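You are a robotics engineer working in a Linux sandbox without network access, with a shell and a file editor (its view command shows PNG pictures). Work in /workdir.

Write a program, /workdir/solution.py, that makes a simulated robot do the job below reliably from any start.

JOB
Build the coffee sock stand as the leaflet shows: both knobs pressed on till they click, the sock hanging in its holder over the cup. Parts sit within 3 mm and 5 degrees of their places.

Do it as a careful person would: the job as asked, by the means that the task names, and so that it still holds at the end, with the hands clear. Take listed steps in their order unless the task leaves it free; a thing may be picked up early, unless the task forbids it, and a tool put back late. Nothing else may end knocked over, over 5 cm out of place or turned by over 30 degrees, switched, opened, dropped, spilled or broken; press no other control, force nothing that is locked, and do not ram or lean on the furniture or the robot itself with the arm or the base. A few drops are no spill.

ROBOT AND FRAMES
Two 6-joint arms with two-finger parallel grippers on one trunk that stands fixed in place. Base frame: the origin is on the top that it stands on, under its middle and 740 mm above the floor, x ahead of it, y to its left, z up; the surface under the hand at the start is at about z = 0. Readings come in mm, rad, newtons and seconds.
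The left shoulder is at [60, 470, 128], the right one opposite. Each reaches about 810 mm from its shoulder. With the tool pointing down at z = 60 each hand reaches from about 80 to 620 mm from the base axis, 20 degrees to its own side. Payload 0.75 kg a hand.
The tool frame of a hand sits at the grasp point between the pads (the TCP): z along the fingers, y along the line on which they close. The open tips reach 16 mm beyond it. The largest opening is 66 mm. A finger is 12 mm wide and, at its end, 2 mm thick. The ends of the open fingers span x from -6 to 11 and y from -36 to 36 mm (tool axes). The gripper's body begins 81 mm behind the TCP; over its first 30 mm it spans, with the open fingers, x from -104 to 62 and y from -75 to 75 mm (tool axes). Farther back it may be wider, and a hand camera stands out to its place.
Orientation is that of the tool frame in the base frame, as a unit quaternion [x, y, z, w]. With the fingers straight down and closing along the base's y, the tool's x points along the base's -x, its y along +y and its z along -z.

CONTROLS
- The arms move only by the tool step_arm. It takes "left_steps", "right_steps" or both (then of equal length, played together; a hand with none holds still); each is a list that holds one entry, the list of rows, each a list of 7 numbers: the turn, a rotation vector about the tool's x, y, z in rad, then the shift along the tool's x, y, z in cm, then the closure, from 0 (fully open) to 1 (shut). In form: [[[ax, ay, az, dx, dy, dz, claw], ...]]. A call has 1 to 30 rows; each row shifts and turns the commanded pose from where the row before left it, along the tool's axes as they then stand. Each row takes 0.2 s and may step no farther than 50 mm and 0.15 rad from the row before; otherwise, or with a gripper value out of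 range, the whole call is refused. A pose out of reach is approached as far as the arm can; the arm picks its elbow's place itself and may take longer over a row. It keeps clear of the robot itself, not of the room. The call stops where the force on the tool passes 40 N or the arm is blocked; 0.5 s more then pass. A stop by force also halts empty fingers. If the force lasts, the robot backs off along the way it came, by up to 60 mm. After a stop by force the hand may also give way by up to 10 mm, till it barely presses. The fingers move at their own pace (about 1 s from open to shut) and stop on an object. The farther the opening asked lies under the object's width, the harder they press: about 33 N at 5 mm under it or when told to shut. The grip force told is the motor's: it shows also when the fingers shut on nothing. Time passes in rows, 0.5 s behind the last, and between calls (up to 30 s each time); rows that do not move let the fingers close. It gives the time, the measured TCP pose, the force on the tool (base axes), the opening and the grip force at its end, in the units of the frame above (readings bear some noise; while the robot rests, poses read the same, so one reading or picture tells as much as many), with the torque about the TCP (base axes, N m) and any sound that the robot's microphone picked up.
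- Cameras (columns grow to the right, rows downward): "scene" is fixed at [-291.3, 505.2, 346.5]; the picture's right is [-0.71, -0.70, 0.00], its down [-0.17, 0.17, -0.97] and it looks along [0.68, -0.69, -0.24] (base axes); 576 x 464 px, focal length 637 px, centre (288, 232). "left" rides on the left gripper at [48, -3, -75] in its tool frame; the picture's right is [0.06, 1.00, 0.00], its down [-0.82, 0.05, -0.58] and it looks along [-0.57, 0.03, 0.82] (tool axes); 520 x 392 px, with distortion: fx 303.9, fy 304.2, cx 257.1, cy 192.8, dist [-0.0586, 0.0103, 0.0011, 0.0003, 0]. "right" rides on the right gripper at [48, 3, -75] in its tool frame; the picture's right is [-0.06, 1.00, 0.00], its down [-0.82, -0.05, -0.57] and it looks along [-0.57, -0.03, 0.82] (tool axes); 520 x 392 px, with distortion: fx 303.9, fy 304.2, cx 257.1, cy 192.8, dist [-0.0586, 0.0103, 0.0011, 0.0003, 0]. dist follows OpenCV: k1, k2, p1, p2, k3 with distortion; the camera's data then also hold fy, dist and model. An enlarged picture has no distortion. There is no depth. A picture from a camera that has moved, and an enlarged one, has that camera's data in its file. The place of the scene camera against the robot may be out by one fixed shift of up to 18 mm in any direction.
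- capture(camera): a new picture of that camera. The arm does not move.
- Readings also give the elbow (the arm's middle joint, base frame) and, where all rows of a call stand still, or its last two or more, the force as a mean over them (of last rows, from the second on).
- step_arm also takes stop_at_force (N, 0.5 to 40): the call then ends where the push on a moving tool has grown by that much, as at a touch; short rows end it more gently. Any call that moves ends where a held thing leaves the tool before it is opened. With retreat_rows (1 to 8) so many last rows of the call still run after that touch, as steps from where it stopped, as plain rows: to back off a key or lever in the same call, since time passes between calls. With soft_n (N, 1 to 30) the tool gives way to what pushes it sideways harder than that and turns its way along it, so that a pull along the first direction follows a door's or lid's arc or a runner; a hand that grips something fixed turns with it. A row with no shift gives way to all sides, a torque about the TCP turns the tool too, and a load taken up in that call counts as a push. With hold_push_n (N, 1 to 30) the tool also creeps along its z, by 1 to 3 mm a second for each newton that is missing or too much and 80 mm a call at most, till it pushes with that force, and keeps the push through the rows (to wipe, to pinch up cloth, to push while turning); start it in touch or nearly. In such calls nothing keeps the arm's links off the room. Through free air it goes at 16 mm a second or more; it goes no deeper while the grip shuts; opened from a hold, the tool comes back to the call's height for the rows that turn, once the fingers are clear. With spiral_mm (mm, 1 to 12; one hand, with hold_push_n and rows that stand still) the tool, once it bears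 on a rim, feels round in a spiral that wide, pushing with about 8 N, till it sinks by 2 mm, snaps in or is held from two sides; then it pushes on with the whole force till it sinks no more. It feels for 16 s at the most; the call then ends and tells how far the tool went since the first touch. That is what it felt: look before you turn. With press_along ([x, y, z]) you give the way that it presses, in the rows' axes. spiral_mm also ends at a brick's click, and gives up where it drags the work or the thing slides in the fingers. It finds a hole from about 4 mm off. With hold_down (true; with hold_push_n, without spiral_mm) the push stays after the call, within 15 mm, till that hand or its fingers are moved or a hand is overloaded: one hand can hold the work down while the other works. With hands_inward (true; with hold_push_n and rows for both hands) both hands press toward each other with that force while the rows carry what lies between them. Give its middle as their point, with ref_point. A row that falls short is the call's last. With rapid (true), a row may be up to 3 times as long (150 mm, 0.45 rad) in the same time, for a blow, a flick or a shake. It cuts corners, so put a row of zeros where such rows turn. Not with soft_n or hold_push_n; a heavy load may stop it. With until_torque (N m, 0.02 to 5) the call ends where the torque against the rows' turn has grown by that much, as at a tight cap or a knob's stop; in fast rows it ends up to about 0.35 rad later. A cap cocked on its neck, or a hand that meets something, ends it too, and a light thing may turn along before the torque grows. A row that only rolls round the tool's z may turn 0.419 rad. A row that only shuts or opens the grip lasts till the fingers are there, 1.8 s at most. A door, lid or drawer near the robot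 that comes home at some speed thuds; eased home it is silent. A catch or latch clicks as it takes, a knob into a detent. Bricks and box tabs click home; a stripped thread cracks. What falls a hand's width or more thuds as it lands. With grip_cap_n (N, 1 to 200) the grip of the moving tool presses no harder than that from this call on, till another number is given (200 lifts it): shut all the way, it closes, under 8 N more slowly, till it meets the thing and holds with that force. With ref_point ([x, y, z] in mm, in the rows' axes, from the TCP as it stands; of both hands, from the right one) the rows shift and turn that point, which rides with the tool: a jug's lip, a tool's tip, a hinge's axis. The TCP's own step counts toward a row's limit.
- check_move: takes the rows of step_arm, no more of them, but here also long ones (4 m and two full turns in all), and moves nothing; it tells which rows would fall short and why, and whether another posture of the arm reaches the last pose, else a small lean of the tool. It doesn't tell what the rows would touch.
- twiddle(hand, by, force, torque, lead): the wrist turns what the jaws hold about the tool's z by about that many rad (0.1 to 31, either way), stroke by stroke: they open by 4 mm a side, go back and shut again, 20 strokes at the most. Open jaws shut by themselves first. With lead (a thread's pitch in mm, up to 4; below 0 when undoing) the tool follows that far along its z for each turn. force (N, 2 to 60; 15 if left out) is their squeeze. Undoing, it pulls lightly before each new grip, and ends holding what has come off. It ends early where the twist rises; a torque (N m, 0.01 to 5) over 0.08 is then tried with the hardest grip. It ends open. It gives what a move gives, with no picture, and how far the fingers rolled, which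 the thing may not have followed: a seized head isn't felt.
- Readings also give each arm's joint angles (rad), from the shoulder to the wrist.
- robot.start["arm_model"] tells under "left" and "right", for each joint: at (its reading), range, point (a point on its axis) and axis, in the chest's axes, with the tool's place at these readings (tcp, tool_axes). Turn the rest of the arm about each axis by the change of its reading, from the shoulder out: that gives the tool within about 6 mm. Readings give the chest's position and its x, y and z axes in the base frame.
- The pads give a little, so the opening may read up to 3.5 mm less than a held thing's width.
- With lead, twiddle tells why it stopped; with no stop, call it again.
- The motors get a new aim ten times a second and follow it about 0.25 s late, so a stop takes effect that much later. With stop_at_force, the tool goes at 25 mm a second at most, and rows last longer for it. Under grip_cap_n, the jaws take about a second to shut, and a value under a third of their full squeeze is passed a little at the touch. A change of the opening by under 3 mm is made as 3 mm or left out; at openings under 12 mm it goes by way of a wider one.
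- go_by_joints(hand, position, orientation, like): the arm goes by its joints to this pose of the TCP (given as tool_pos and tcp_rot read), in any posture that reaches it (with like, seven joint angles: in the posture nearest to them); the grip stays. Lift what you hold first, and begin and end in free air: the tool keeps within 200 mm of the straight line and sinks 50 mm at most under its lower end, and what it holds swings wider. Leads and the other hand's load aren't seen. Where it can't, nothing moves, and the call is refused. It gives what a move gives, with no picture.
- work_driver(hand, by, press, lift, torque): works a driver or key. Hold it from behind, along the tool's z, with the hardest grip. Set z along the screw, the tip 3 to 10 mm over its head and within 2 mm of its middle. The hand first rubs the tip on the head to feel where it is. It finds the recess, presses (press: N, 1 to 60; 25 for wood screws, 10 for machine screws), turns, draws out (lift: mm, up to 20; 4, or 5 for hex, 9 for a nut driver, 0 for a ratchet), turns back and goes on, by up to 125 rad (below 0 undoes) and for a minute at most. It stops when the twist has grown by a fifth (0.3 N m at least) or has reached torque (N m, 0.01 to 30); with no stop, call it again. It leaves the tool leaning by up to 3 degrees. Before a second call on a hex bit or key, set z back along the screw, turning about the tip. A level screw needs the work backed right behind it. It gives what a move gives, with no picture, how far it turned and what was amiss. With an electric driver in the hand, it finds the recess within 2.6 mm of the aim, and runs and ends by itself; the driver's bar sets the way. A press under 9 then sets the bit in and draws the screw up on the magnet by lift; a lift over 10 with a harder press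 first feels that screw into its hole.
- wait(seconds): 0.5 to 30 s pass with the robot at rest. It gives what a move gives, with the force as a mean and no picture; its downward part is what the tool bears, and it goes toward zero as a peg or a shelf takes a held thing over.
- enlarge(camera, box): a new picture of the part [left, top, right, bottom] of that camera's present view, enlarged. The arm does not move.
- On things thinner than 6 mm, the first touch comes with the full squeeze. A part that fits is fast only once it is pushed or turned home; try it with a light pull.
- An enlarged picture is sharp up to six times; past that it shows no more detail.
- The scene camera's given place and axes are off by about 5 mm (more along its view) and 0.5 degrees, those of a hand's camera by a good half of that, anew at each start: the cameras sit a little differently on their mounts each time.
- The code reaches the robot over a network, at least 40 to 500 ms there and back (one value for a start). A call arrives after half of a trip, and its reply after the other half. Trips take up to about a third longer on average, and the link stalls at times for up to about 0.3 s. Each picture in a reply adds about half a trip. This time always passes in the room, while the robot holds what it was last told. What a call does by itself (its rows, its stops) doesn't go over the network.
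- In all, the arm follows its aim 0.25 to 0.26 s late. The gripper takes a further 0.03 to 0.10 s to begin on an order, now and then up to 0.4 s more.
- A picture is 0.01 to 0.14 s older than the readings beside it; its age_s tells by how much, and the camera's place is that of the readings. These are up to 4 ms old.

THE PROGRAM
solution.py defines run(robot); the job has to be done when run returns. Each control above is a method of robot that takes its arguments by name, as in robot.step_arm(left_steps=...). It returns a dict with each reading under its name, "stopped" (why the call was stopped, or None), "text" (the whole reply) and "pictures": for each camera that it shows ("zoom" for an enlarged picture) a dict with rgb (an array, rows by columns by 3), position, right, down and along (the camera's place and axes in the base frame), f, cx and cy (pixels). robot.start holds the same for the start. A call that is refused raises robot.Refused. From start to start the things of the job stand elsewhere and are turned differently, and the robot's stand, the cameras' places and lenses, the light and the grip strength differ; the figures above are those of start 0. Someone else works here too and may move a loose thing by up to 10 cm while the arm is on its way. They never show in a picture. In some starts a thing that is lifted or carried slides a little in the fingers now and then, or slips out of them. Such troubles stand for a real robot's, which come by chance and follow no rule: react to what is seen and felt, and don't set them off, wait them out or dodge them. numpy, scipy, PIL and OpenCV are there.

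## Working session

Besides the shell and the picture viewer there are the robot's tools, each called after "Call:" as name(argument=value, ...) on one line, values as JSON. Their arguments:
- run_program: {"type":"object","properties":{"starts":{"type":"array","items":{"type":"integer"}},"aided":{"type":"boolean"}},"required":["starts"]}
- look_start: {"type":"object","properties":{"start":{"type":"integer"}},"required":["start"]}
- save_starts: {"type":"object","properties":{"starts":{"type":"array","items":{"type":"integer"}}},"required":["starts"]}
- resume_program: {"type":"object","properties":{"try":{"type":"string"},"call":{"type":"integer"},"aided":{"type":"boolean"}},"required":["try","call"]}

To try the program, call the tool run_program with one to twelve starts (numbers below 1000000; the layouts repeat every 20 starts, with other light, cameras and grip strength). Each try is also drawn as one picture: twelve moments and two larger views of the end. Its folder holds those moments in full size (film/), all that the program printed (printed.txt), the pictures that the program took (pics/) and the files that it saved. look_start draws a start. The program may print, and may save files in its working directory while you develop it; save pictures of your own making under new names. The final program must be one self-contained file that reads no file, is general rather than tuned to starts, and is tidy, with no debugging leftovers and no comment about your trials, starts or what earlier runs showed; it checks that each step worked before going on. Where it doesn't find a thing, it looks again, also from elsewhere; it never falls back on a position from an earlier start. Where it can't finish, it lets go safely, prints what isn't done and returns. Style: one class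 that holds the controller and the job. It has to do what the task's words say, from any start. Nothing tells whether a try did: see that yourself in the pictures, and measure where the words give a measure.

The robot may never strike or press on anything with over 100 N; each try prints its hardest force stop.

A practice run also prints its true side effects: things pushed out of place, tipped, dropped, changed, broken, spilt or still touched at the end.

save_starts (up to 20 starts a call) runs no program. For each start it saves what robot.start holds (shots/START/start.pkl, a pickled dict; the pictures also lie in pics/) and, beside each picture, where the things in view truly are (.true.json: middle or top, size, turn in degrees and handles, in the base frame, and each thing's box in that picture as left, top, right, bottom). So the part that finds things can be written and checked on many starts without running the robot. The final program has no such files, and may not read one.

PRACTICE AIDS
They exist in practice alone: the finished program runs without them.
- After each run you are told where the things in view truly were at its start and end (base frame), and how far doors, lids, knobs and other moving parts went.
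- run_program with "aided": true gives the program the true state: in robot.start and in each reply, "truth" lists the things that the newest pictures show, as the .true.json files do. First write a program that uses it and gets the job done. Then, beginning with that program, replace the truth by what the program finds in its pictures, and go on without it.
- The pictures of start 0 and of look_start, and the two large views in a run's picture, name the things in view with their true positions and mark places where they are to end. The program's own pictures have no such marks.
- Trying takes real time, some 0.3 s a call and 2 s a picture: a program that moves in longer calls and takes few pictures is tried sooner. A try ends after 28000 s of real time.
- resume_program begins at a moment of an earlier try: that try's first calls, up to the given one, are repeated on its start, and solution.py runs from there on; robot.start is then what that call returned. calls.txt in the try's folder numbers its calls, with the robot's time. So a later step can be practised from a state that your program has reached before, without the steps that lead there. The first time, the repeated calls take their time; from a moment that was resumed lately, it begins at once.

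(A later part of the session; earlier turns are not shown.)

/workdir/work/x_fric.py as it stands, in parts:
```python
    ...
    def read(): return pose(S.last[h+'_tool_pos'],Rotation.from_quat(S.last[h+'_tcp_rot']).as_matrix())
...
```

```bash
cd /workdir/work; cat harness.py; cat x_exp.py; cat v.sh sm.sh; ls
```

```text
# ======================= development harness =======================
import sys, pickle, time, traceback, json
np.set_printoptions(precision=1,suppress=True,linewidth=220)
LOG=open('log.txt','w',buffering=1)
def P(*a): print(*a,file=LOG)
def truth_poses(things):
    out={}
    for t in things or []:
        if 'size' not in t: continue
        c=np.array(t['centre'],float); n=t['name']; y=t['yaw']
        if n=='sock stand base': out['base']=pose(c-[0,0,18],yaw=y)
        if n=='turned post': out.setdefault('posts',[]).append(pose(c-[0,0,91],yaw=y))
        if n=='post knob': out.setdefault('knobs',[]).append(pose(c-[0,0,13.8],yaw=y))
        if n=='sock holder': out['holder']=pose(c-[0,0,6],yaw=y)
        if n=='little enamel cup': out['cup']=pose(c-[0,0,29]-18.5*direction(y),yaw=y)
        if n=='coffee sock': out['sock']=pose(c+[0,0,39]-33.5*direction(y),yaw=y)
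        if n=='post board': out['pboard']=pose(c*[1,1,0],yaw=y)
        if n=='sock board': out['sboard']=pose(c*[1,1,0],yaw=y)
    return out
def fmt(T): return '(%.1f %.1f %.1f) y%.1f t%.1f'%(*T[:3,3],yaw_of(T),tilt_of(T))
class Spy:
    def __init__(s,robot): s.r=robot; s.start=robot.start; s.n=0; s.all=[]; s.truth=robot.start.get('truth')
    def __getattr__(s,name):
        if name=='Refused': return s.r.Refused
        def call(**kw):
            r=getattr(s.r,name)(**kw); s.n+=1
            if r.get('truth'): s.truth=r['truth']; s.all.append((s.n,r['truth']))
            return r
        return call
class Dev(StandBuilder):
    keep=True
    def __init__(s,robot): s.kept=[]; s.sent=[]; super().__init__(Spy(robot))
    def measure(s,arm,thing,pictures,*a,**k):
        t=time.time(); before=s.where(thing); d=s.doubt(arm,thing); ok=super().measure(arm,thing,pictures,*a,**k); f=s.fit
        tr=[ (x['centre'],x['yaw'],x['tilt']) for x in s.robot.truth or [] if thing.name.split()[0] in x['name'] and 'size' in x and 'board' not in x['name'] and np.linalg.norm(np.array(x['centre'][:2])-s.where(thing)[:2,3])<45 and (thing.name.split()[0]!='post' or 'knob' not in x['name']) and (thing.name!='sock' or 'coffee' in x['name'])]
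        off=getattr(f,'off',np.zeros(6))
        P('#%d %s %s %s s%.2f n%d sl%.0f su%.0f'%(s.robot.n,arm.name[0].upper(),thing.name,'ok' if ok else 'FAIL',f.support,f.count,d.slack,getattr(f,'surprise',-1)),np.degrees(off[:3]),off[3:],'->',fmt(s.where(thing)),*['T(%d %d %d %d %d)'%(*c,y,tl) for c,y,tl in tr])
        ims=[]
        for v in f.views:
            im=np.ascontiguousarray(v.rgb[:,:,::-1].clip(0,255).astype('uint8')); i=0
            for e in getattr(f,'found',[]):
                n=len(e.pixels)
                if e.view is v:
                    for p,g in zip(e.pixels,f.good[i:i+n]): cv2.circle(im,tuple((p*16).astype(int)),10,(0,255,0) if g else (255,0,255),-1,cv2.LINE_AA,4)
                i+=n
            ims.append(im)
        cv2.imwrite('m%03d_%s_%s.jpg'%(s.robot.n,arm.name[0],thing.name.replace(' ','')),np.hstack(ims))
        if s.keep: s.kept.append(dict(read={a.name:a.read for a in s.arms},n=s.robot.n,arm=arm.name,name=thing.name,pics=pictures,cam=f.views[0].frame,before=before,fit=f.pose,after=s.where(thing),ok=ok,support=f.support,tool={a.name:s.tool(a) for a in s.arms},width={a.name:a.width for a in s.arms},held=bool(thing.arm)))
        return ok
    def update(s,slopes,miss,noise):
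        su=miss@np.linalg.solve(slopes@s.cover@slopes.T+noise,miss)
        if len(miss)==6: s.fit.surprise,s.fit.off=su,miss
        else: P('LAY su%.0f'%su,np.degrees(miss[:2]),'%.1f'%miss[2])
        return super().update(slopes,miss,noise)
    def send(s,arm,aims,**o):
        try: super().send(arm,aims,**o)
        finally:
            r=s.reply; s.sent.append((arm.name,arm.aim.copy(),arm.read.copy(),arm.force.copy(),r[arm.name+'_wrist_torque'],chain(arm,arm.read)))
            if not getattr(s,'told',0) and 'click' in r['text']: s.told=1; P(r['text'])
            extra=[(k,v) for k,v in r.items() if not k.startswith(('left','right','chest','time','truth','pictures','text','stopped'))]
            P('  #%d t%.0f %s %d %s'%(s.robot.n,r['time_s'],arm.name[0],len(aims),'<'.join([f.name for f in traceback.extract_stack()[::-1] if f.name not in('send','steer')][:1])),s.tool(arm)[:3,3],'lag',((arm.aim-arm.read)*1000).round().astype(int),'F',arm.force.round().astype(int),'w',arm.width,extra or '',o or '','STOP '+str(r['stopped']) if r['stopped'] else '')
    def spot(s,arm,thing,picture,*a):
        t=time.time(); s.views=getattr(s,'views',[])
        if not any(v['pic'] is picture for v in s.views):
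            s.views.append(dict(pic=picture,arm=arm.name,n=s.robot.n,cam=s.tool(arm)@arm.mount,tool={a.name:s.tool(a) for a in s.arms},width={a.name:a.width for a in s.arms})); cv2.imwrite('v%03d.png'%s.robot.n,picture['rgb'][:,:,::-1])
        thing.score=0; super().spot(arm,thing,picture,*a); P('SPOT',thing.name,thing.found,'score %.2f %.1fs'%(thing.score,time.time()-t))
    def misfit(s,thing,seat):
        m=super().misfit(thing,seat); off=carry(s.where(thing),seat.keys)-carry(s.place(seat),seat.keys)
        P('MISFIT',thing.name,{k:round(float(v),1) for k,v in vars(m).items()},off.ravel()); return m
    def plan(s,thing,*a,**k):
        t=time.time(); p=super().plan(thing,*a,**k)
        if traceback.extract_stack()[-2].name=='stop_over': return p
        if p.cost<np.inf:
            d=lambda T:'az %.0f dip %.0f'%(heading(T[:3,2]),np.degrees(np.arcsin(-T[2,2])))
            P('PLAN',thing.name,p.arm.name,'cost %.1f'%p.cost,d(a[0]@p.hold),arm_angles(p.arm,a[0]@p.hold),d(p.goal@p.hold),arm_angles(p.arm,p.goal@p.hold),'%.1fs'%(time.time()-t))
        else: P('PLAN',thing.name,'none','%.1fs'%(time.time()-t))
        return p
    def attempt(s,step,*a):
        n=sum(bool(t.seat) for t in s.things)
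        if step.__name__=='recover':
            try: step()
            except (RuntimeError,s.robot.Refused) as e: P('TROUBLE in recover',e)
            return
        if step.__name__ not in('park','stand_back'): s.save('%d'%s.robot.n,n)
        def wrapped(*a):
            try: step(*a)
            except (RuntimeError,s.robot.Refused):
                P('TROUBLE',traceback.format_exc().strip().split('\n')[-1].replace('RuntimeError: ','').replace('; the commanded pose is now the measured one',''),'>'.join([f.name for f in traceback.extract_tb(sys.exc_info()[2])][1:])); raise
        return super().attempt(wrapped,*a)
    def save(s,tag,n):
        d={k:v for k,v in vars(s).items() if k not in('robot','kept','sent','fit','reply','views')}
        pickle.dump(d,open('state_%s.pkl'%tag,'wb')); P('=== SAVED',n,'call',s.robot.n)
    def state(s):
        for a in s.arms: P(a.name,'offset',np.degrees(a.offset),'wob',np.degrees(a.wobble),'sh',a.shoulder,'mount',a.mount[:3,3])
        for t in s.things: P('   ',t.name,fmt(s.where(t)))
    def finish(s):
        super().finish(); s.state()
        pickle.dump(s.robot.all,open('truth.pkl','wb')); P('DONE' if s.steps and all(t.seat for t,_ in s.steps) else 'NOT DONE')
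        pickle.dump(s.sent,open('sent.pkl','wb')); pickle.dump(getattr(s,'views',[]),open('views.pkl','wb'))
        if s.keep: pickle.dump(s.kept,open('kept.pkl','wb'))
def load(robot):
    s=Dev.__new__(Dev); s.kept=[]; s.sent=[]; s.robot=Spy(robot)
    vars(s).update(pickle.load(open(STATE,'rb')))
    s.robot.n=CALL; s.heard=''
    for t in s.things:
        vars(t).update(vars(KINDS[t.name])); t.skin=skin(t.shape); t.tries=0
    s.steps=s.leaflet()
    for t,seat in s.steps:
        if t.seat: t.seat=seat
    s.note(robot.start); return s
def snap(s,tag):
    for cam in ('scene','left','right'):
        cv2.imwrite('x_%s_%s.png'%(tag,cam),s.robot.capture(camera=cam)['pictures'][cam]['rgb'][:,:,::-1])
# usage: v.sh RUN FROM TO [grep pattern] -> log between two call numbers
awk -v a=$2 -v b=$3 '{if(match($0,/^ *#[0-9]+/)){n=substr($0,RSTART,RLENGTH); gsub(/[ #]/,"",n); c=n+0} if(c>=a&&c<=b)print}' /workdir/runs/$1/log.txt | sed -E "s/ su-1 \[0\. 0\. 0\.\] \[0\. 0\. 0\.\]//; s/'//g; s/ t[0-9]+ ([lr]) / \1 /; s/; the commanded pose.*//; s/ \[\(stops so far[^]]*\]//; s/\[ +/[/g; s/  +/ /g" | grep -E "${4:-.}" | cut -c1-${W:-150}
# usage: sm.sh RUN -> short summary per start
for d in /workdir/runs/$1*; do echo "== $(basename $d) $(grep -c '^#.*FAIL' $d/log.txt) fails, last $(grep '^  #' $d/log.txt | tail -1 | awk '{print $1,$2}'), saved $(grep SAVED $d/log.txt | awk '{printf "%s:%s ",$3,$5}')"; grep -E "TROUBLE|^[A-Za-z]*Error|STOP" $d/log.txt | cut -c1-170 | head -${N:-8}; done
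calib.py
dev.py
ed.py
ev.py
fake.py
fits.pkl
g.png
g2.png
grid.py
harness.py
kin.pkl
lg.sh
list.py
m_left0.png
m_left1.png
m_right0.png
m_right1.png
m_scene0.png
m_scene1.png
meas.py
meas2.py
mini.py
mk.sh
mont.py
rect0.png
rect1.png
rect2.png
rect3.png
res.sh
shapes_par.py
sim.py
sm.sh
src
src_020
src_024
src_026
t1.py
t10.py
t11.py
t12.py
t13.py
t14.py
t15.py
t16.py
t17.py
t18.py
t19.py
t2.py
t3.py
t4.py
t5.py
t6.py
t7.py
t8.py
t9.py
tr.py
v.sh
x_all.py
x_base.py
x_cal.py
x_chk.py
x_e1.py
x_exp.py
x_fric.py
x_grip.py
x_post.py
x_res.py
x_sur.py
x_sur0.py
x_tmp.py
x_tmp2.py
```

```bash
cd /workdir/runs; ls | tr '\n' ' '; echo; grep -H "held thing left" 02[0-9]_*/log.txt | grep -v TROUBLE | sed -E "s/\[\(stops so far[^]]*\]//; s/; the commanded.*//" | cut -c1-170; echo; grep -H TROUBLE 02[67]_*/log.txt | grep -E "left the tool|slipped" | cut -c1-190
```

```text
002_start1 003_start10 004_start0 005_start0 006_start10 006_start19 006_start4 006_start8 007_start16 007_start4 007_start7 008_start0 008_start5 009_start0 010_start0 011_start0 011_start8 012_start0 012_start8 013_start8 014_start8 015_start3 016_start1 016_start12 016_start17 016_start5 017_start8 018_start8 019_start8 020_start8 021_start20 021_start21 021_start22 021_start23 021_start30 021_start33 022_start20 022_start21 022_start30 022_start33 023_start41 023_start42 023_start43 023_start50 023_start53 023_start55 023_start57 023_start59 024_start20 024_start21 024_start22 024_start30 025_start0 026_start100 026_start101 026_start103 026_start104 026_start105 026_start106 026_start107 026_start108 026_start109 026_start110 026_start111 026_start112 027_start113 027_start114 027_start115 027_start116 027_start117 027_start118 027_start119 027_start125 027_start126 027_start129 027_start130 027_start131 028_start116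 
024_start22/log.txt:  #507 t741 r 17 glide [ 414.7 -253.1  201.2] lag [0 0 0 0 0 0] F [1 0 2] w 0.0   STOP stopped in row 10 (right hand): the held thing left the tool
026_start103/log.txt:  #60 t82 r 20 glide [290.1 -84.6  58.2] lag [0 0 0 0 0 0] F [2 3 2] w 0.0   STOP stopped in row 10 (right hand): the held thing left the tool
026_start104/log.txt:  #62 t103 r 33 glide [244.4 -22.6  54.7] lag [0 0 0 0 0 0] F [-1 -1 -1] w 0.0   STOP stopped in row 26 (right hand): the held thing left the tool
027_start113/log.txt:  #158 t217 l 7 glide [288.9 335.1 242. ] lag [0 0 0 0 0 0] F [-2  0 -2] w 10.9   STOP stopped in row 7 (left hand): the held thing left the tool
027_start117/log.txt:  #93 t119 l 7 glide [392.7 158.5 237.9] lag [0 0 0 0 0 0] F [-1  2 -2] w 10.7   STOP stopped in row 7 (left hand): the held thing left the tool
027_start117/log.txt:  #97 t125 l 14 travel [299.7 -20.8 245.9] lag [0 0 0 0 0 0] F [ 3 -5  4] w 0.0   STOP stopped in row 13 (left hand): the held thing left the tool
027_start126/log.txt:  #421 t527 r 5 glide [309.4 -49.8 275.7] lag [0 0 0 0 0 0] F [2 4 4] w 12.8   STOP stopped in row 3 (right hand): the held thing left the tool

026_start103/log.txt:TROUBLE the right arm was stopped: stopped in row 10 (right hand): the held thing left the tool set_base>glide>steer>send>send
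026_start104/log.txt:TROUBLE the right arm was stopped: stopped in row 26 (right hand): the held thing left the tool set_base>glide>steer>send>send
027_start113/log.txt:TROUBLE the left arm was stopped: stopped in row 7 (left hand): the held thing left the tool install>pick_up>take>glide>steer>send>send
027_start117/log.txt:TROUBLE the left arm was stopped: stopped in row 7 (left hand): the held thing left the tool install>pick_up>take>glide>steer>send>send
027_start117/log.txt:TROUBLE the left arm was stopped: stopped in row 13 (left hand): the held thing left the tool install>bring>seat_load>travel>steer>send>send
027_start126/log.txt:TROUBLE the right arm was stopped: stopped in row 3 (right hand): the held thing left the tool install>press_home>glide>steer>send>send
```

```bash
cd /workdir/work; grep SAVED ../runs/027_start126/log.txt | tr '\n' ' '; cat ev.py; cat tr.py
```

```text
=== SAVED 0 call 6 === SAVED 0 call 38 === SAVED 0 call 73 === SAVED 1 call 77 === SAVED 2 call 156 === SAVED 3 call 209 === SAVED 4 call 255 === SAVED 5 call 314 === SAVED 5 call 425 === SAVED 6 call 453 === SAVED 6 call 551 === SAVED 6 call 711 === SAVED 6 call 839 === SAVED 6 call 985 === SAVED 6 call 1136 === SAVED 6 call 1263 === SAVED 6 call 1399 === SAVED 6 call 1499 === SAVED 6 call 1613 === SAVED 6 call 1740 === SAVED 6 call 1747 === SAVED 6 call 1754 """python ev.py RUN : end errors from the last truths (aided runs) + retries"""
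import sys,glob,pickle,re,numpy as np
def d(a): a=np.radians(a); return np.array([np.cos(a),np.sin(a)])
for run in sorted(glob.glob('/workdir/runs/%s*'%sys.argv[1])):
    log=open(run+'/log.txt').read(); last={}
    for n,tr in pickle.load(open(run+'/truth.pkl','rb')):
        names={t['name'] for t in tr}
        for nm in names:
            l=[t for t in tr if t['name']==nm and 'centre' in t]
            if len(l)>=len(last.get(nm,[])) : last[nm]=l
    out=''
    if last:
        b=last['sock stand base'][0]; y=(b['yaw']+90)%180-90; c=np.array(b['centre'][:2])
        for nm,off in (('little enamel cup',17.5),('coffee sock',32.7)):
            t=last[nm][0]; out+=' %s %.1f/%+.0f/t%d'%(nm[-4:],np.linalg.norm(t['centre'][:2]-off*d(t['yaw'])-c),(t['yaw']-y+65+180)%360-180,t['tilt'])
    marks=[(int(a),int(b)) for a,b in re.findall(r'SAVED (\d+) call (\d+)',log)]; end=int(re.findall(r'#(\d+) ',log)[-1])
    per={}
    for (a,b),(_,e) in zip(marks,marks[1:]+[(0,end)]): per.setdefault(a,[]).append(e-b)
    print(run[-8:],'DONE' if '\nDONE' in log else 'NOT ',out,'| sv',marks[0][1] if marks else '-',' '.join('%s:%s'%('b p1 p2 cup h k1 k2 s end'.split()[k],'+'.join(map(str,v))) for k,v in per.items()))
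"""python tr.py RUN name : truth history"""
import pickle,sys
T=pickle.load(open('/workdir/runs/%s/truth.pkl'%sys.argv[1],'rb'))
for name in sys.argv[2:]:
    last=None; out=[]
    for n,t in T:
        k=sorted((tuple(round(v) for v in x['centre']),round(x['yaw']),round(x['tilt'])) for x in t if name in x['name'] and 'centre' in x)
        if k and (last is None or any(e not in last for e in k)): out.append('%d:%s'%(n,' '.join('%s %d %d'%e for e in k).replace(', ',' '))); last=k
    print(name,' | '.join(out[:40]))
```

```bash
cd /workdir/work; W=150 sh v.sh 027_start126 470 560
```

```text
 #470 l 3 glide [231.1 225.1 64.6] lag [4 -43 25 -5 -5 6] F [4 -6 -4] w 24.2 
#471 L knob ok s0.83 n65 sl6 su0 [-0.4 0.2 -0. ] [-0.1 -0.1 0.8] -> (232.4 230.2 41.1) y0.1 t0.1 T(232 227 57 113 0)
 #474 l 43 travel [165.8 -64.2 283. ] lag [6 -12 11 -14 -10 8] F [-2 11 -6] w 24.2 
#475 L knob ok s0.78 n50 sl5 su24 [9.1 3.8 0.3] [0.7 -2.6 -4.7] -> (167.2 -69.0 258.1) y-152.2 t2.4 T(165 -68 274 -40 0)
 #476 r 7 set_width [223.1 -307.5 328.2] lag [6 1 -7 -7 9 2] F [5 3 4] w 65.8 
 #478 r 11 travel [147. -179. 274.5] lag [-5 0 -3 13 1 -13] F [2 6 4] w 65.8 
#479 R post ok s0.93 n136 sl9 su1 [0.5 -0.4 -0. ] [-0.2 -1.5 1.8] -> (168.5 -71.0 29.3) y-33.6 t0.1 T(166 -72 121 -127 0)
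#479 R holder ok s0.80 n237 sl4 su1 [0.3 -0.2 0.1] [-0.3 -0. -0.1] -> (242.3 -55.1 205.0) y-167.8 t0.3 T(240 -56 211 12 0)
#480 L holder ok s0.96 n213 sl7 su1 [-0.1 0.1 -0.4] [-0.3 -0.7 1. ] -> (242.3 -55.1 205.1) y-167.8 t0.3 T(240 -56 211 12 0)
 #481 l 4 glide [167.6 -68.6 256.9] lag [11 -56 39 -16 -24 13] F [2 -14 5] w 24.2 
#482 L post ok s0.76 n26 sl7 su1 [-0.1 -0. -0. ] [-0.7 1.9 2.1] -> (168.5 -71.0 29.3) y-33.4 t0.1 T(166 -72 121 -127 0)
#482 L holder ok s0.93 n228 sl4 su2 [0.2 0.2 -0.7] [0.1 -0.1 0.4] -> (242.3 -55.1 205.1) y-167.8 t0.3 T(240 -56 211 12 0)
#482 L knob FAIL s0.54 n47 sl4 su28 [-1.8 6.5 0.4] [0. -1.5 -2.2] -> (169.4 -74.3 232.4) y-152.3 t1.2 T(166 -73 248 -40 1)
#482 L knob ok s0.56 n49 sl6 su10 [-2. 6.8 0.3] [0. -1.7 -2.3] -> (169.4 -74.2 231.1) y-152.3 t3.3 T(166 -73 248 -40 1)
#483 R post ok s0.95 n126 sl4 su0 [0.5 -0.3 -0. ] [0.1 -1.5 1.9] -> (168.5 -71.0 29.4) y-33.6 t0.0 T(166 -72 121 -127 0)
#483 R holder ok s0.78 n230 sl3 su1 [0.3 -0.1 0. ] [-0.2 0.2 -0.1] -> (242.3 -55.1 205.1) y-167.8 t0.3 T(240 -56 211 12 0)
#483 R knob ok s0.73 n60 sl6 su13 [-2.1 -2.5 0.2] [-1.1 1.4 3.7] -> (168.6 -70.7 234.0) y-152.2 t2.3 T(166 -73 248 -40 1)
 #485 r 25 travel [242.7 -124.8 273.3] lag [3 16 -16 -3 -8 1] F [-6 -4 -4] w 65.8 
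#486 R post ok s0.92 n104 sl9 su1 [0.6 0.6 0. ] [1.3 -1. 2.7] -> (168.5 -71.0 29.3) y-33.4 t0.0 T(166 -72 121 -127 0)
#486 R holder ok s0.87 n256 sl3 su3 [0. -0.3 0.3] [-1.7 1.4 -0.6] -> (242.2 -55.2 205.1) y-167.8 t0.3 T(240 -56 211 12 0)
#486 R knob ok s0.81 n64 sl3 su6 [0.4 0. -0.1] [-1.8 0.1 0.1] -> (168.6 -71.8 234.3) y-152.0 t2.1 T(166 -73 248 -40 1)
 #487 l 3 settle [169.2 -67.1 257.1] lag [7 -56 37 -14 -13 8] F [2 -12 4] w 24.2 
 #488 l 2 settle [167.9 -67.4 257.1] lag [7 -56 37 -16 -13 11] F [2 -12 3] w 24.2 
 #489 l 2 settle [167.9 -67.4 257. ] lag [7 -56 37 -19 -13 14] F [1 -11 3] w 24.2 
 #490 l 2 settle [166.5 -66.8 256.2] lag [7 -53 30 -14 -10 8] F [2 -11 4] w 24.2 
 #491 l 2 settle [168.6 -67.1 257.2] lag [5 -51 28 -8 -13 -1] F [1 -8 1] w 24.2 
 #492 l 3 settle [166. -68.1 257.5] lag [3 -51 28 -10 -11 2] F [2 -12 3] w 24.2 
 #493 l 2 settle [166.4 -66.5 256. ] lag [3 -51 26 -10 -9 2] F [1 -6 0] w 24.2 
 #494 l 2 settle [166.6 -66.5 256. ] lag [5 -51 26 -17 -21 5] F [0 2 -4] w 24.2 
 #495 l 2 settle [165.6 -68.2 256.9] lag [5 -51 26 -10 -18 -1] F [-1 0 -3] w 24.2 
 #496 l 2 settle [166.9 -66.4 256. ] lag [5 -51 26 -13 -18 4] F [0 2 -5] w 24.2 
#497 R knob ok s0.91 n70 sl5 su1 [1.1 0.7 0.1] [-2.8 1.5 0.5] -> (168.2 -69.6 232.7) y-152.2 t0.4 T(165 -71 246 -40 3)
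 #498 l 2 settle [167. -67.9 257.5] lag [5 -51 26 -16 -21 12] F [1 -5 0] w 24.2 
 #499 l 2 settle [165.2 -67.5 257. ] lag [5 -51 26 -14 -16 5] F [0 -2 -3] w 24.2 
 #500 l 2 settle [166.5 -66.7 256.7] lag [5 -51 26 -9 -19 0] F [0 1 -4] w 24.2 
 #501 l 2 settle [166.7 -67.6 257.2] lag [5 -51 26 -9 -24 0] F [0 -1 -2] w 24.2 
#502 R knob ok s0.89 n66 sl4 su1 [0.2 -0. 0. ] [-2.1 1.2 0. ] -> (168.2 -70.7 233.5) y-152.3 t0.4 T(165 -72 247 -40 3)
MISFIT knob {beside: 0.5, over: 17.3, lean: 0.4, spin: 0.0} [-0.4 0.3 17.3]
 #503 l 4 sink [166.5 -69.3 258.5] lag [5 -22 26 -9 -15 0] F [-1 3 0] w 24.2 
 #504 l 4 sink [165.3 -69.8 258.6] lag [7 -11 26 -8 -13 0] F [0 0 2] w 24.2 
 #505 l 4 sink [165.6 -71.5 254. ] lag [7 -9 26 -8 -10 0] F [-2 8 0] w 24.2 
 #506 l 4 sink [166. -73.3 254.8] lag [7 -5 39 -8 -15 0] F [-2 11 3] w 24.2 
 #507 l 4 sink [167.2 -74.6 248.7] lag [7 -4 37 -13 -12 9] F [-1 6 5] w 24.2 
 #508 l 4 sink [167.4 -75.9 242.6] lag [7 -8 37 -13 -12 9] F [-1 5 3] w 24.2 
#509 R knob FAIL s0.43 n32 sl5 -> (169.3 -78.5 218.5) y-152.0 t0.9 T(167 -79 235 -21 49)
#509 R knob ok s0.50 n37 sl6 su22 [13.9 -3.4 -1.9] [1.9 3.1 3.9] -> (169.9 -76.9 221.3) y-153.1 t4.6 T(167 -79 235 -21 49)
MISFIT knob {beside: 6.0, over: 5.1, lean: 4.6, spin: 0.0} [1.3 -5.9 5.1]
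MISFIT knob {beside: 6.0, over: 5.1, lean: 4.6, spin: 0.0} [1.3 -5.9 5.1]
 #510 l 3 relax [168.6 -76.1 243.5] lag [2 -15 19 -8 -17 4] F [-1 11 -6] w 24.2 
 #511 l 7 set_width [168.6 -76.5 243.7] lag [2 -15 19 -8 -15 4] F [0 8 -3] w 44.0 [(heard, thud)] 
 #512 l 8 glide [157.8 -54. 278. ] lag [4 -55 20 -7 -13 2] F [-1 1 -5] w 44.0 
#513 R post ok s0.99 n95 sl4 su9 [0.6 0.6 0. ] [1.3 -0.1 2.4] -> (168.7 -71.0 29.2) y-31.5 t0.1 T(166 -72 121 -127 0)
#513 R holder ok s0.90 n239 sl3 su2 [-0.2 -0.1 0.4] [-0.7 0.9 -0.2] -> (242.3 -55.4 204.9) y-167.7 t0.3 T(240 -56 211 12 0)
#514 R knob FAIL s0.23 n23 sl8 -> (168.6 -71.1 219.7) y-152.6 t0.0
#514 R knob FAIL s0.23 n23 sl8 -> (168.6 -71.1 219.7) y-152.6 t0.0
#514 R knob FAIL s0.40 n39 sl20 -> (168.6 -71.1 219.7) y-152.6 t0.0
MISFIT knob {beside: 0.2, over: 3.5, lean: 0.0, spin: 0.0} [-0.2 0. 3.5]
 #516 l 19 travel [217.5 308.8 330.3] lag [17 -21 13 -4 5 17] F [3 -5 5] w 44.0 
 #518 r 19 travel [166.4 -70.2 287.9] lag [-3 -18 -6 4 -3 0] F [1 2 -1] w 65.8 
 #519 r 7 set_width [166.4 -69.9 288.6] lag [-3 -18 -4 4 -3 0] F [1 2 -1] w 13.2 
#520 R knob FAIL s0.48 n48 sl9 su63 [14.2 2.5 -0.3] [4.8 -4.5 3.8] -> (168.6 -71.1 219.7) y-152.6 t0.0
#520 R knob FAIL s0.49 n49 sl10 su59 [14.4 2.3 -0.8] [4.8 -4.4 3.9] -> (168.6 -71.1 219.7) y-152.6 t0.0
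#520 R knob ok s0.55 n36 sl21 su15 [2.3 -5.8 2. ] [-5.7 -1.8 -12.3] -> (161.6 -76.4 216.1) y-153.1 t2.6
 #521 r 5 glide [159.2 -79.4 268.3] lag [-5 -24 16 13 -9 -6] F [2 9 5] w 13.2 
 #522 r 2 settle [158.4 -82.6 262.5] lag [-5 -17 5 6 1 0] F [2 8 5] w 13.2 
 #523 r 2 settle [158.5 -82.3 262.5] lag [-4 -17 5 0 -1 0] F [2 7 4] w 13.2 
 #524 r 4 sink [159.8 -81.9 260.5] lag [-4 11 5 6 -1 -5] F [-1 -2 1] w 13.2 
 #525 r 3 press [159.3 -82.3 256.8] lag [-4 13 5 5 5 -5] F [0 2 4] w 13.2 
 #526 r 3 press [159.5 -83.1 253.3] lag [-3 12 7 3 2 -5] F [-1 -1 0] w 13.2 
 #527 r 3 press [159.9 -83.3 251.2] lag [-3 14 8 6 2 -3] F [0 1 2] w 13.2 
 #528 r 3 press [159.8 -83.7 248.3] lag [-2 17 7 6 4 -3] F [0 1 3] w 13.2 
 #529 r 3 press [159. -83.4 243.3] lag [-4 14 7 8 2 -4] F [1 -1 1] w 13.2 
 #530 r 3 press [158.9 -83.9 240.1] lag [-5 16 5 9 2 -4] F [0 1 4] w 13.2 
 #531 r 3 press [158. -84.2 234.1] lag [-6 12 3 5 -3 -5] F [-3 -7 -3] w 13.2 
 #532 r 3 press [157.9 -84.6 234.1] lag [-8 22 0 6 1 -7] F [-2 -6 2] w 13.2 
 #533 r 3 press [158.3 -84.6 234.3] lag [-9 33 -2 7 4 -8] F [-3 -8 6] w 13.2 
 #534 r 3 press [159.1 -84.7 233.6] lag [-9 36 4 7 -4 -9] F [-3 -7 8] w 13.2 
 #535 r 3 press [159.4 -83.8 233.7] lag [-8 42 7 8 -3 -9] F [-3 -9 11] w 13.2 
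 #536 r 3 relax [158.9 -84.1 233.6] lag [-4 9 5 5 -5 -6] F [-2 -4 5] w 13.2 
 #537 r 5 glide [158.8 -84.6 265. ] lag [-4 14 -7 5 4 -7] F [-2 -9 -6] w 13.2 
 #538 r 7 set_width [159.2 -84.6 264.2] lag [-4 10 -4 7 -1 -7] F [0 -2 -1] w 65.6 
 #540 r 10 travel [160.4 -136.2 263.1] lag [-12 -11 10 12 -7 -10] F [2 7 5] w 65.6 
#541 R post ok s0.97 n115 sl9 su0 [0.9 -0.2 -0. ] [0.4 1.1 2.2] -> (168.8 -71.0 29.3) y-31.5 t0.0 T(166 -72 121 -127 0)
#541 R holder ok s0.86 n223 sl3 su1 [0.2 0.2 0.7] [-0.3 0.4 0. ] -> (242.4 -55.3 205.1) y-167.7 t0.3 T(240 -56 211 12 0)
#541 R knob FAIL s0.31 n36 sl8 -> (161.6 -76.5 216.1) y-153.1 t2.6
#541 R knob FAIL s0.29 n33 sl9 -> (161.6 -76.5 216.1) y-153.1 t2.6
#541 R knob FAIL s0.30 n35 sl21 -> (161.6 -76.5 216.1) y-153.1 t2.6
 #543 r 10 travel [221.4 -308.5 327.5] lag [6 -1 -10 -9 4 7] F [0 2 -4] w 65.6 
 #544 l 7 set_width [217.5 308.9 330.3] lag [17 -21 13 -4 5 17] F [4 -4 5] w 66.0 
 #546 l 15 travel [171.6 21. 268.6] lag [6 -5 6 -14 -11 11] F [-2 8 -3] w 66.0 
#547 L post ok s0.93 n132 sl9 su1 [-1.3 -0.2 0. ] [0.3 0.6 3.4] -> (168.8 -70.9 29.3) y-31.4 t0.0 T(166 -72 121 -127 0)
#547 L holder ok s0.66 n176 sl4 su1 [-0.4 0.3 -0.7] [0.3 -0.8 -0.5] -> (242.4 -55.3 205.1) y-167.7 t0.4 T(240 -56 211 12 0)
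#547 L knob FAIL s0.33 n35 sl8 -> (161.6 -76.4 216.1) y-153.1 t2.6
#547 L knob FAIL s0.36 n42 sl9 -> (161.6 -76.4 216.1) y-153.1 t2.6
#547 L knob FAIL s0.36 n43 sl21 -> (161.6 -76.4 216.1) y-153.1 t2.6
TROUBLE the knob did not click install>press_home
 #548 l 3 relax [171.8 20.5 267.1] lag [4 -8 5 -10 -3 8] F [0 8 -4] w 66.0 
 #549 r 3 relax [221.7 -309.8 328.3] lag [9 -1 -2 -5 -2 10] F [1 0 -1] w 65.6 
 #551 l 15 travel [220.2 302.5 326.9] lag [23 -19 6 -6 4 19] F [4 -4 3] w 66.0 
=== SAVED 6 call 551
 #553 r 10 travel [141.8 -144.4 344.7] lag [-7 15 -11 6 1 -7] F [-1 -7 -6] w 65.6 
#554 R knob FAIL s0.30 n30 sl10 -> (161.6 -76.4 216.1) y-153.1 t2.6
#554 R knob FAIL s0.30 n30 sl11 -> (161.6 -76.4 216.1) y-153.1 t2.6
#554 R knob FAIL s0.28 n24 sl22 -> (161.6 -76.4 216.1) y-153.1 t2.6
 #556 r 5 travel [130.3 -199.2 274.9] lag [-11 -13 9 8 5 -12] F [2 7 4] w 65.6 
SPOT knob False score 0.00 0.1s
 #559 r 9 travel [222.3 -309.8 329.1] lag [1 -5 7 -4 -2 3] F [3 4 6] w 65.6 
```

```bash
cd /workdir/work; W=150 sh v.sh 027_start117 84 125; python tr.py 027_start117 "turned post"
```

```text
 #84 l 4 glide [376.8 162.9 228.1] lag [2 12 7 7 -9 -6] F [0 -1 4] w 50.0 
#85 L post ok s0.94 n170 sl7 su0 [0.1 -0.1 0.3] [0.7 0.5 0.4] -> (394.5 158.3 30.0) y3.9 t0.3 T(398 156 121 -98 0)
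 #86 l 3 settle [379.8 161.9 219.1] lag [0 12 2 7 -1 -5] F [0 -3 3] w 50.0 
 #87 l 5 glide [389.2 159. 203.1] lag [4 13 -11 2 4 0] F [-4 5 -2] w 50.0 
 #88 l 3 settle [393.6 159.9 203.3] lag [3 8 -1 0 -14 1] F [-4 5 -2] w 50.0 
 #89 l 2 settle [393.4 158.9 203. ] lag [1 8 -1 -1 -2 2] F [0 0 1] w 50.0 
 #90 l 2 settle [393.2 159.2 202.8] lag [1 8 -1 -7 3 8] F [0 1 2] w 50.0 
 #91 l 7 set_width [393.1 159.6 202.7] lag [1 8 -1 -7 1 9] F [1 1 2] w 25.9 
 #92 l 3 relax [393.1 159.5 202.7] lag [1 8 -1 -3 1 4] F [0 2 1] w 25.9 
 #93 l 7 glide [392.7 158.5 237.9] lag [0 0 0 0 0 0] F [-1 2 -2] w 10.7 STOP stopped in row 7 (left hand): the held thing left the tool
TROUBLE the left arm was stopped: stopped in row 7 (left hand): the held thing left the tool install>pick_up>take>glide>steer>send>send
 #94 l 3 relax [392.7 158.5 237.9] lag [0 0 0 0 0 0] F [-1 2 -3] w 10.7 
 #95 r 3 relax [223.3 -311.3 327.5] lag [7 -5 -10 -3 4 8] F [1 1 4] w 65.9 
=== SAVED 1 call 95
 #97 l 14 travel [299.7 -20.8 245.9] lag [0 0 0 0 0 0] F [3 -5 4] w 0.0 STOP stopped in row 13 (left hand): the held thing left the tool
TROUBLE the left arm was stopped: stopped in row 13 (left hand): the held thing left the tool install>bring>seat_load>travel>steer>send>send
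 #98 l 3 relax [299.7 -20.8 245.9] lag [0 0 0 0 0 0] F [2 -5 4] w 0.0 
 #99 l 7 set_width [299.2 -20.9 245.8] lag [0 0 0 3 -1 -2] F [0 0 0] w 50.0 
 #100 l 7 glide [288.9 9.7 288. ] lag [1 -23 -4 0 -4 -4] F [0 -1 -4] w 50.0 
 #101 r 3 relax [223.8 -312.3 326.6] lag [7 -5 -6 -3 3 7] F [1 2 5] w 65.9 
 #103 l 14 travel [221.1 311.4 331. ] lag [-13 3 -4 13 6 -12] F [3 -4 4] w 50.0 
=== SAVED 1 call 103
 #105 r 10 travel [243.8 -136.8 277.7] lag [4 -1 -19 -1 11 5] F [-4 -8 -6] w 65.9 
SPOT post False score 0.00 0.2s
 #108 r 10 travel [222.5 -307.2 326.8] lag [9 -22 -10 -7 3 12] F [4 4 5] w 65.9 
 #109 l 7 set_width [221.2 311.8 330.4] lag [-13 3 -6 11 6 -7] F [2 -3 4] w 65.9 
 #111 l 11 travel [243.2 96.8 281. ] lag [-3 14 -7 -1 6 2] F [-3 9 -6] w 65.9 
SPOT post False score 0.00 0.2s
 #114 l 9 travel [222.7 285.3 285.1] lag [-7 -4 -2 6 1 -6] F [3 -5 4] w 65.9 
#116 L post ok s0.83 n276 sl122 su1 [-0.7 -0.6 -0. ] [-3.1 5.3 6.2] -> (384.5 97.5 28.7) y-0.0 t0.3 T(389 93 121 -127 0)
SPOT post True score 0.43 0.8s
LAY su0 [0.3 0.2] 1.3
 #118 l 9 travel [338.1 156.1 242.6] lag [-8 13 -12 8 -5 -8] F [-4 6 -3] w 65.9 
#119 L post ok s0.77 n255 sl13 su1 [-0.2 -0.1 -0.5] [0.9 -1.5 2. ] -> (385.5 96.5 30.0) y0.7 t0.4 T(389 93 121 -127 0)
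MISFIT post {beside: 147.7, over: -0.2, lean: 0.4, spin: 0.0} [87. 119.3 -0.2]
MISFIT post {beside: 147.7, over: -0.2, lean: 0.4, spin: 0.0} [87. 119.3 -0.2]
PLAN post left cost 0.0 az -44 dip 55 [-0.9 -1.3 1.5 0.1 0.8 -0.1] az -69 dip 55 [-1.1 -1.1 1.2 -0.1 0.8 0.2] 0.1s
 #120 l 7 set_width [339.2 154.7 242.2] lag [-8 13 -12 9 4 -8] F [-2 2 -1] w 50.0 
 #122 l 7 travel [359. 121.6 247. ] lag [-7 -18 5 13 -5 -4] F [6 -6 2] w 50.0 
#123 L post ok s0.91 n181 sl10 su1 [-0.4 -0.5 0.4] [1.4 -1.7 1.2] -> (385.4 96.1 30.1) y1.4 t0.4 T(389 93 121 -127 0)
 #124 l 4 glide [371.4 109.2 228.1] lag [-4 16 -3 13 4 -6] F [1 -1 4] w 50.0 
#125 L post ok s0.88 n157 sl6 su0 [-0.2 -0.4 0.7] [1.1 -0.8 -0.4] -> (385.3 96.0 30.0) y0.3 t0.4 T(389 93 121 -127 0)
turned post 1:(398 156 121) -98 0 (408 230 121) -98 0 | 93:(399 156 125) -92 1 (408 230 121) -98 0 | 95:(399 156 125) -91 1 (408 230 121) -98 0 | 97:(390 96 121) -127 2 (420 158 121) -119 2 | 98:(389 94 121) -127 1 (421 159 121) -119 1 | 99:(389 93 121) -127 0 (422 160 121) -119 0 | 136:(388 94 155) -127 0 (422 160 121) -119 0 | 137:(389 93 163) -127 0 (422 160 121) -119 0 | 139:(389 93 163) -127 1 (422 160 121) -119 0 | 140:(301 -25 172) -151 1 (422 160 121) -119 0 | 145:(300 -29 154) -151 1 (422 160 121) -119 0 | 151:(299 -28 146) -151 1 (422 160 121) -119 0 | 152:(298 -29 145) -152 1 (422 160 121) -119 0 | 153:(298 -29 145) -153 1 (422 160 121) -119 0 | 156:(299 -29 140) -153 1 (422 160 121) -119 0 | 157:(298 -29 132) -152 0 (422 160 121) -119 0 | 159:(298 -29 121) -152 0 (422 160 121) -119 0 | 192:(298 -29 121) -152 0 (422 161 121) -120 0 | 194:(298 -29 121) -152 0 (421 161 155) -119 1 | 195:(298 -29 121) -152 0 (423 160 163) -120 1 | 197:(298 -29 121) -152 0 (423 161 164) -120 1 | 198:(159 -76 173) -171 1 (298 -29 121) -152 0 | 203:(155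 -80 153) -171 1 (298 -29 121) -152 0 | 209:(156 -82 146) -171 1 (298 -29 121) -152 0 | 212:(157 -82 145) -172 1 (298 -29 121) -152 0 | 213:(157 -82 145) -171 1 (298 -29 121) -152 0 | 214:(157 -81 144) -172 1 (298 -29 121) -152 0 | 215:(157 -80 144) -171 1 (298 -29 121) -152 0 | 216:(156 -82 144) -171 1 (298 -29 121) -152 0 | 217:(156 -78 140) -172 2 (298 -29 121) -152 0 | 218:(158 -83 143) -172 1 (298 -29 121) -152 0 | 219:(157 -80 141) -171 1 (298 -29 121) -152 0 | 220:(157 -81 142) -171 1 (298 -29 121) -152 0 | 224:(158 -81 142) -171 1 (298 -29 121) -152 0 | 225:(157 -81 141) -170 1 (298 -29 121) -152 0 | 226:(157 -81 140) -170 1 (298 -29 121) -152 0 | 227:(157 -80 140) -170 1 (298 -29 121) -152 0 | 229:(157 -81 138) -170 1 (298 -29 121) -152 0 | 230:(158 -82 133) -170 1 (298 -29 121) -152 0 | 231:(158 -82 129) -170 2 (298 -29 121) -152 0
```

```bash
cd /workdir/work; cat > t20.py <<'E'
import glob,re,numpy as np
np.set_printoptions(precision=1,suppress=True,linewidth=200)
pat=re.compile(r'^  #(\d+) t\d+ ([lr]) (\d+) (\w+) \[([^\]]*)\] lag \[([^\]]*)\]')
rows=[]
for run in sorted(glob.glob('/workdir/runs/027_*')):
    L=open(run+'/log.txt').read().split('\n'); last={}; 
    for i,l in enumerate(L):
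        m=pat.match(l)
        if m: last[m[2]]=(m[4],np.array(m[5].split(),float),np.array(m[6].split(),float),int(m[1])); arm=m[2]
        if l.startswith('MISFIT') and i+1<len(L) and (m2:=pat.match(L[i+1])) and m2[4]=='sink' and 'settle' in ' '.join(L[i-4:i]):
            name=l.split()[1]
            if name not in('knob','post','holder') or int(m2[1])>700: continue
            a=m2[2]; p0,l0=last[a][1:3]; over=float(re.search(r"'over': ([-\d.]+)",l)[1]); bes=float(re.search(r"'beside': ([-\d.]+)",l)[1])
            entry=dict(knob=13,post=18,holder=25)[name]; j=i+1; seq=[]
            while (m3:=pat.match(L[j])) and m3[4]=='sink': seq.append((np.array(m3[5].split(),float),np.array(m3[6].split(),float))); j+=1
            free=[s for s in seq if over-(p0[2]-s[0][2])>entry-1]
            dl=(free[-1][1]-l0) if free else np.zeros(6)
            k=j
            sup=[]
            while not L[k].startswith('MISFIT'): sup+=re.findall(r' (ok|FAIL) s([\d.]+)',L[k]); k+=1
            res=re.findall(r': ([-\d.]+)',L[k])
            print(run[-3:],m2[1],name,'hov %.0f'%(over-entry),'lag1 %d'%l0[1],'n',len(seq),'free dlag',np.delete(dl,1).astype(int),'->',res[:3],' '.join(s[1]+('' if s[0]=='ok' else '!') for s in sup))
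E
python t20.py | sed "s/'//g; s/  */ /g"
```

```text
113 126 post hov 6 lag1 0 n 3 free dlag [0 0 0 0 0] -> [1.1, 8.6, 1.9] 0.94
113 182 post hov 10 lag1 18 n 3 free dlag [-5 -2 -5 3 0] -> [4.8, 19.5, 1.5] 0.07! 0.08! 0.23!
113 225 post hov 8 lag1 -27 n 4 free dlag [-2 0 15 9 -4] -> [2.4, 17.7, 1.2] 0.90
113 263 post hov 10 lag1 3 n 4 free dlag [ 0 0 6 0 -8] -> [0.6, 10.0, 1.5] 0.92
113 371 holder hov 6 lag1 -23 n 3 free dlag [ 0 0 -3 6 -2] -> [1.9, 11.4, 3.0] 0.56
113 448 knob hov -1 lag1 -19 n 4 free dlag [0 0 0 0 0] -> [2.6, 8.6, 18.7] 0.66
113 515 knob hov 6 lag1 -10 n 3 free dlag [ 0 -8 0 7 7] -> [0.8, 2.8, 3.8] 0.95
114 161 post hov 3 lag1 6 n 2 free dlag [ 0 -4 0 3 0] -> [0.9, 9.2, 1.5] 0.87
114 213 post hov 5 lag1 -12 n 3 free dlag [-2 7 3 -7 -2] -> [0.9, 4.3, 2.3] 0.84
114 438 holder hov 2 lag1 -17 n 3 free dlag [-2 0 2 -2 0] -> [1.6, 17.8, 1.5] 0.49
114 521 knob hov 0 lag1 -1 n 2 free dlag [0 0 0 3 0] -> [0.9, 2.7, 3.7] 0.89
114 585 knob hov 3 lag1 2 n 2 free dlag [0 0 0 0 0] -> [0.8, 5.2, 2.5] 0.87
115 152 post hov 5 lag1 1 n 3 free dlag [-1 -6 4 10 -2] -> [0.4, 9.6, 0.8] 0.87
115 204 post hov 10 lag1 2 n 3 free dlag [ 0 0 -6 2 9] -> [0.9, 10.7, 1.6] 0.95
115 311 holder hov 4 lag1 13 n 2 free dlag [0 0 0 0 0] -> [1.2, 19.3, 2.2] 0.48
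115 388 knob hov -0 lag1 -29 n 3 free dlag [ 2 2 -1 0 5] -> [1.6, 3.2, 1.5] 0.87
115 548 knob hov 2 lag1 -29 n 4 free dlag [-4 -2 5 9 2] -> [1.9, 4.5, 3.5] 0.84
116 124 post hov 5 lag1 7 n 3 free dlag [0 0 0 0 0] -> [2.3, 4.9, 1.9] 0.84
116 175 post hov 4 lag1 -23 n 4 free dlag [ 0 3 -2 9 7] -> [3.9, 16.9, 0.3] 0.90
116 203 post hov 5 lag1 -25 n 4 free dlag [ 0 -2 -5 4 7] -> [0.8, 8.9, 1.3] 0.81
116 306 holder hov 6 lag1 -15 n 3 free dlag [-2 0 0 -1 -2] -> [2.1, 15.7, 2.9] 0.62
116 360 knob hov 1 lag1 -32 n 3 free dlag [0 0 0 0 0] -> [1.0, 7.4, 1.5] 0.93
117 156 post hov 6 lag1 9 n 2 free dlag [ 2 -5 -6 8 2] -> [1.3, 10.3, 1.3] 0.80
117 229 post hov 1 lag1 8 n 3 free dlag [0 0 0 0 0] -> [1.2, 7.6, 2.0] 0.92
117 374 holder hov 6 lag1 -4 n 3 free dlag [ 2 -3 0 5 0] -> [2.9, 15.7, 1.3] 0.60
117 440 knob hov 5 lag1 -7 n 2 free dlag [ 0 -2 -3 2 -5] -> [1.0, 7.9, 3.1] 0.82
117 542 knob hov 4 lag1 -22 n 3 free dlag [ 0 -7 3 2 0] -> [1.1, 5.9, 4.6] 0.89
118 151 post hov 7 lag1 10 n 3 free dlag [0 5 0 8 3] -> [3.0, 18.7, 1.9] 0.96
118 181 post hov 3 lag1 6 n 3 free dlag [-1 7 4 4 2] -> [2.8, 17.4, 1.0] 0.85
118 223 post hov 6 lag1 -25 n 5 free dlag [ 0 9 -4 12 -2] -> [5.2, 18.8, 0.5] 0.95
118 244 post hov 10 lag1 -28 n 5 free dlag [ 0 0 -4 13 -3] -> [1.0, 18.0, 1.4] 0.87
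118 275 post hov 7 lag1 -25 n 4 free dlag [-3 -5 7 0 -5] -> [2.4, 7.7, 1.4] 0.93
118 327 post hov 8 lag1 -7 n 3 free dlag [-2 4 2 -2 -2] -> [1.7, 18.5, 1.4] 0.96
118 343 post hov 8 lag1 -32 n 4 free dlag [ 0 -12 2 8 -2] -> [1.1, 18.4, 0.8] 0.96
118 361 post hov 11 lag1 -28 n 5 free dlag [ 0 -9 1 5 -2] -> [0.2, 9.9, 1.3] 0.96
118 603 holder hov 2 lag1 8 n 2 free dlag [0 0 0 0 0] -> [2.5, 16.9, 1.9] 0.70
118 656 knob hov 4 lag1 -12 n 3 free dlag [0 0 0 0 0] -> [1.3, 3.5, 2.5] 0.82
119 186 post hov 4 lag1 2 n 3 free dlag [ 0 2 -1 12 0] -> [3.6, 18.3, 0.4] 0.84
119 219 post hov 7 lag1 -30 n 4 free dlag [ 2 0 0 -5 2] -> [1.1, 8.8, 0.9] 0.94
119 275 post hov 5 lag1 -23 n 3 free dlag [ 0 0 -5 0 3] -> [1.4, 6.2, 1.5] 0.95
119 406 holder hov 6 lag1 -15 n 4 free dlag [ 0 -2 2 6 -5] -> [1.8, 25.0, 6.3] 0.62! 0.61
119 424 holder hov 7 lag1 -21 n 4 free dlag [-2 -5 0 3 -1] -> [1.7, 14.6, 2.6] 0.65
119 482 knob hov 4 lag1 -26 n 3 free dlag [ 0 -2 -1 5 2] -> [1.8, 5.9, 2.1] 0.93
125 136 post hov 4 lag1 7 n 3 free dlag [ 0 5 2 9 -7] -> [3.4, 18.1, 0.9] 0.74
125 155 post hov 6 lag1 -29 n 4 free dlag [-2 -3 -2 2 6] -> [0.3, 9.6, 0.9] 0.90
125 204 post hov 4 lag1 4 n 3 free dlag [-1 -6 0 8 0] -> [0.2, 6.6, 1.2] 0.80
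125 428 holder hov 3 lag1 -18 n 4 free dlag [ 0 0 4 -3 0] -> [2.7, 14.3, 2.5] 0.61
125 485 knob hov 3 lag1 -8 n 3 free dlag [0 0 2 4 0] -> [2.1, 1.9, 2.1] 0.93
125 549 knob hov 6 lag1 19 n 2 free dlag [0 0 0 0 0] -> [0.8, 3.9, 2.8] 0.87
126 123 post hov 4 lag1 4 n 3 free dlag [-1 -4 2 21 2] -> [4.9, 19.5, 0.3] 0.84
126 140 post hov 6 lag1 -35 n 4 free dlag [ 0 -7 -3 2 0] -> [1.9, 10.0, 1.2] 0.89
126 195 post hov 4 lag1 1 n 3 free dlag [0 0 0 0 0] -> [0.4, 9.9, 1.4] 0.81
126 298 holder hov 6 lag1 11 n 3 free dlag [ 0 -2 0 4 0] -> [1.7, 18.1, 2.7] 0.61
126 390 knob hov 2 lag1 -29 n 4 free dlag [ 0 -5 -2 6 0] -> [1.9, 3.0, 1.4] 0.92
126 503 knob hov 4 lag1 -51 n 6 free dlag [ 2 13 1 9 0] -> [6.0, 5.1, 4.6] 0.43! 0.50
126 641 knob hov 9 lag1 -20 n 4 free dlag [-3 2 12 7 0] -> [3.2, 17.2, 5.2] 0.44! 0.56
126 664 knob hov 6 lag1 -17 n 2 free dlag [0 0 2 7 0] -> [0.6, 17.0, 1.1] 0.55
126 689 knob hov 1 lag1 25 n 2 free dlag [ 0 0 -2 -3 2] -> [2.5, 17.2, 18.7] 0.56! 0.58! 0.56
129 137 post hov 4 lag1 13 n 2 free dlag [0 0 0 0 0] -> [1.3, 7.0, 1.4] 0.89
129 191 post hov 5 lag1 -1 n 3 free dlag [0 0 0 4 0] -> [0.2, 10.3, 1.3] 0.89
129 405 holder hov 2 lag1 3 n 3 free dlag [0 0 0 0 0] -> [2.3, 19.2, 1.4] 0.39! 0.39! 0.34!
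130 129 post hov 3 lag1 4 n 2 free dlag [ 0 0 4 -4 5] -> [1.2, 10.2, 1.9] 0.77
130 179 post hov 8 lag1 -20 n 4 free dlag [-2 0 -2 12 8] -> [3.5, 17.5, 0.9] 0.96
130 210 post hov 8 lag1 -25 n 5 free dlag [-3 6 9 7 -5] -> [3.0, 18.8, 0.7] 0.84
130 233 post hov 7 lag1 -27 n 4 free dlag [-2 -2 4 5 -2] -> [0.2, 9.1, 1.1] 0.93
130 352 holder hov 2 lag1 9 n 2 free dlag [0 0 0 0 0] -> [2.5, 18.5, 1.9] 0.64
130 403 knob hov 4 lag1 -19 n 3 free dlag [-2 -5 0 -4 6] -> [0.9, 4.7, 3.0] 0.95
131 110 post hov 8 lag1 -19 n 4 free dlag [ -3 -10 4 11 -6] -> [2.2, 18.3, 1.2] 0.82
131 128 post hov 7 lag1 -32 n 5 free dlag [ 2 -9 -2 5 -3] -> [0.5, 10.8, 0.9] 0.83
131 197 post hov 4 lag1 -21 n 4 free dlag [ 0 -12 0 7 0] -> [1.1, 8.8, 1.4] 0.83
131 360 holder hov 2 lag1 -20 n 3 free dlag [ 0 0 0 0 -4] -> [1.1, 18.9, 3.2] 0.49
131 432 knob hov 4 lag1 8 n 3 free dlag [ 0 -3 7 11 -2] -> [3.2, 2.9, 2.3] 0.90
131 538 knob hov 2 lag1 6 n 3 free dlag [0 0 0 0 0] -> [2.1, 3.7, 3.2] 0.81
```

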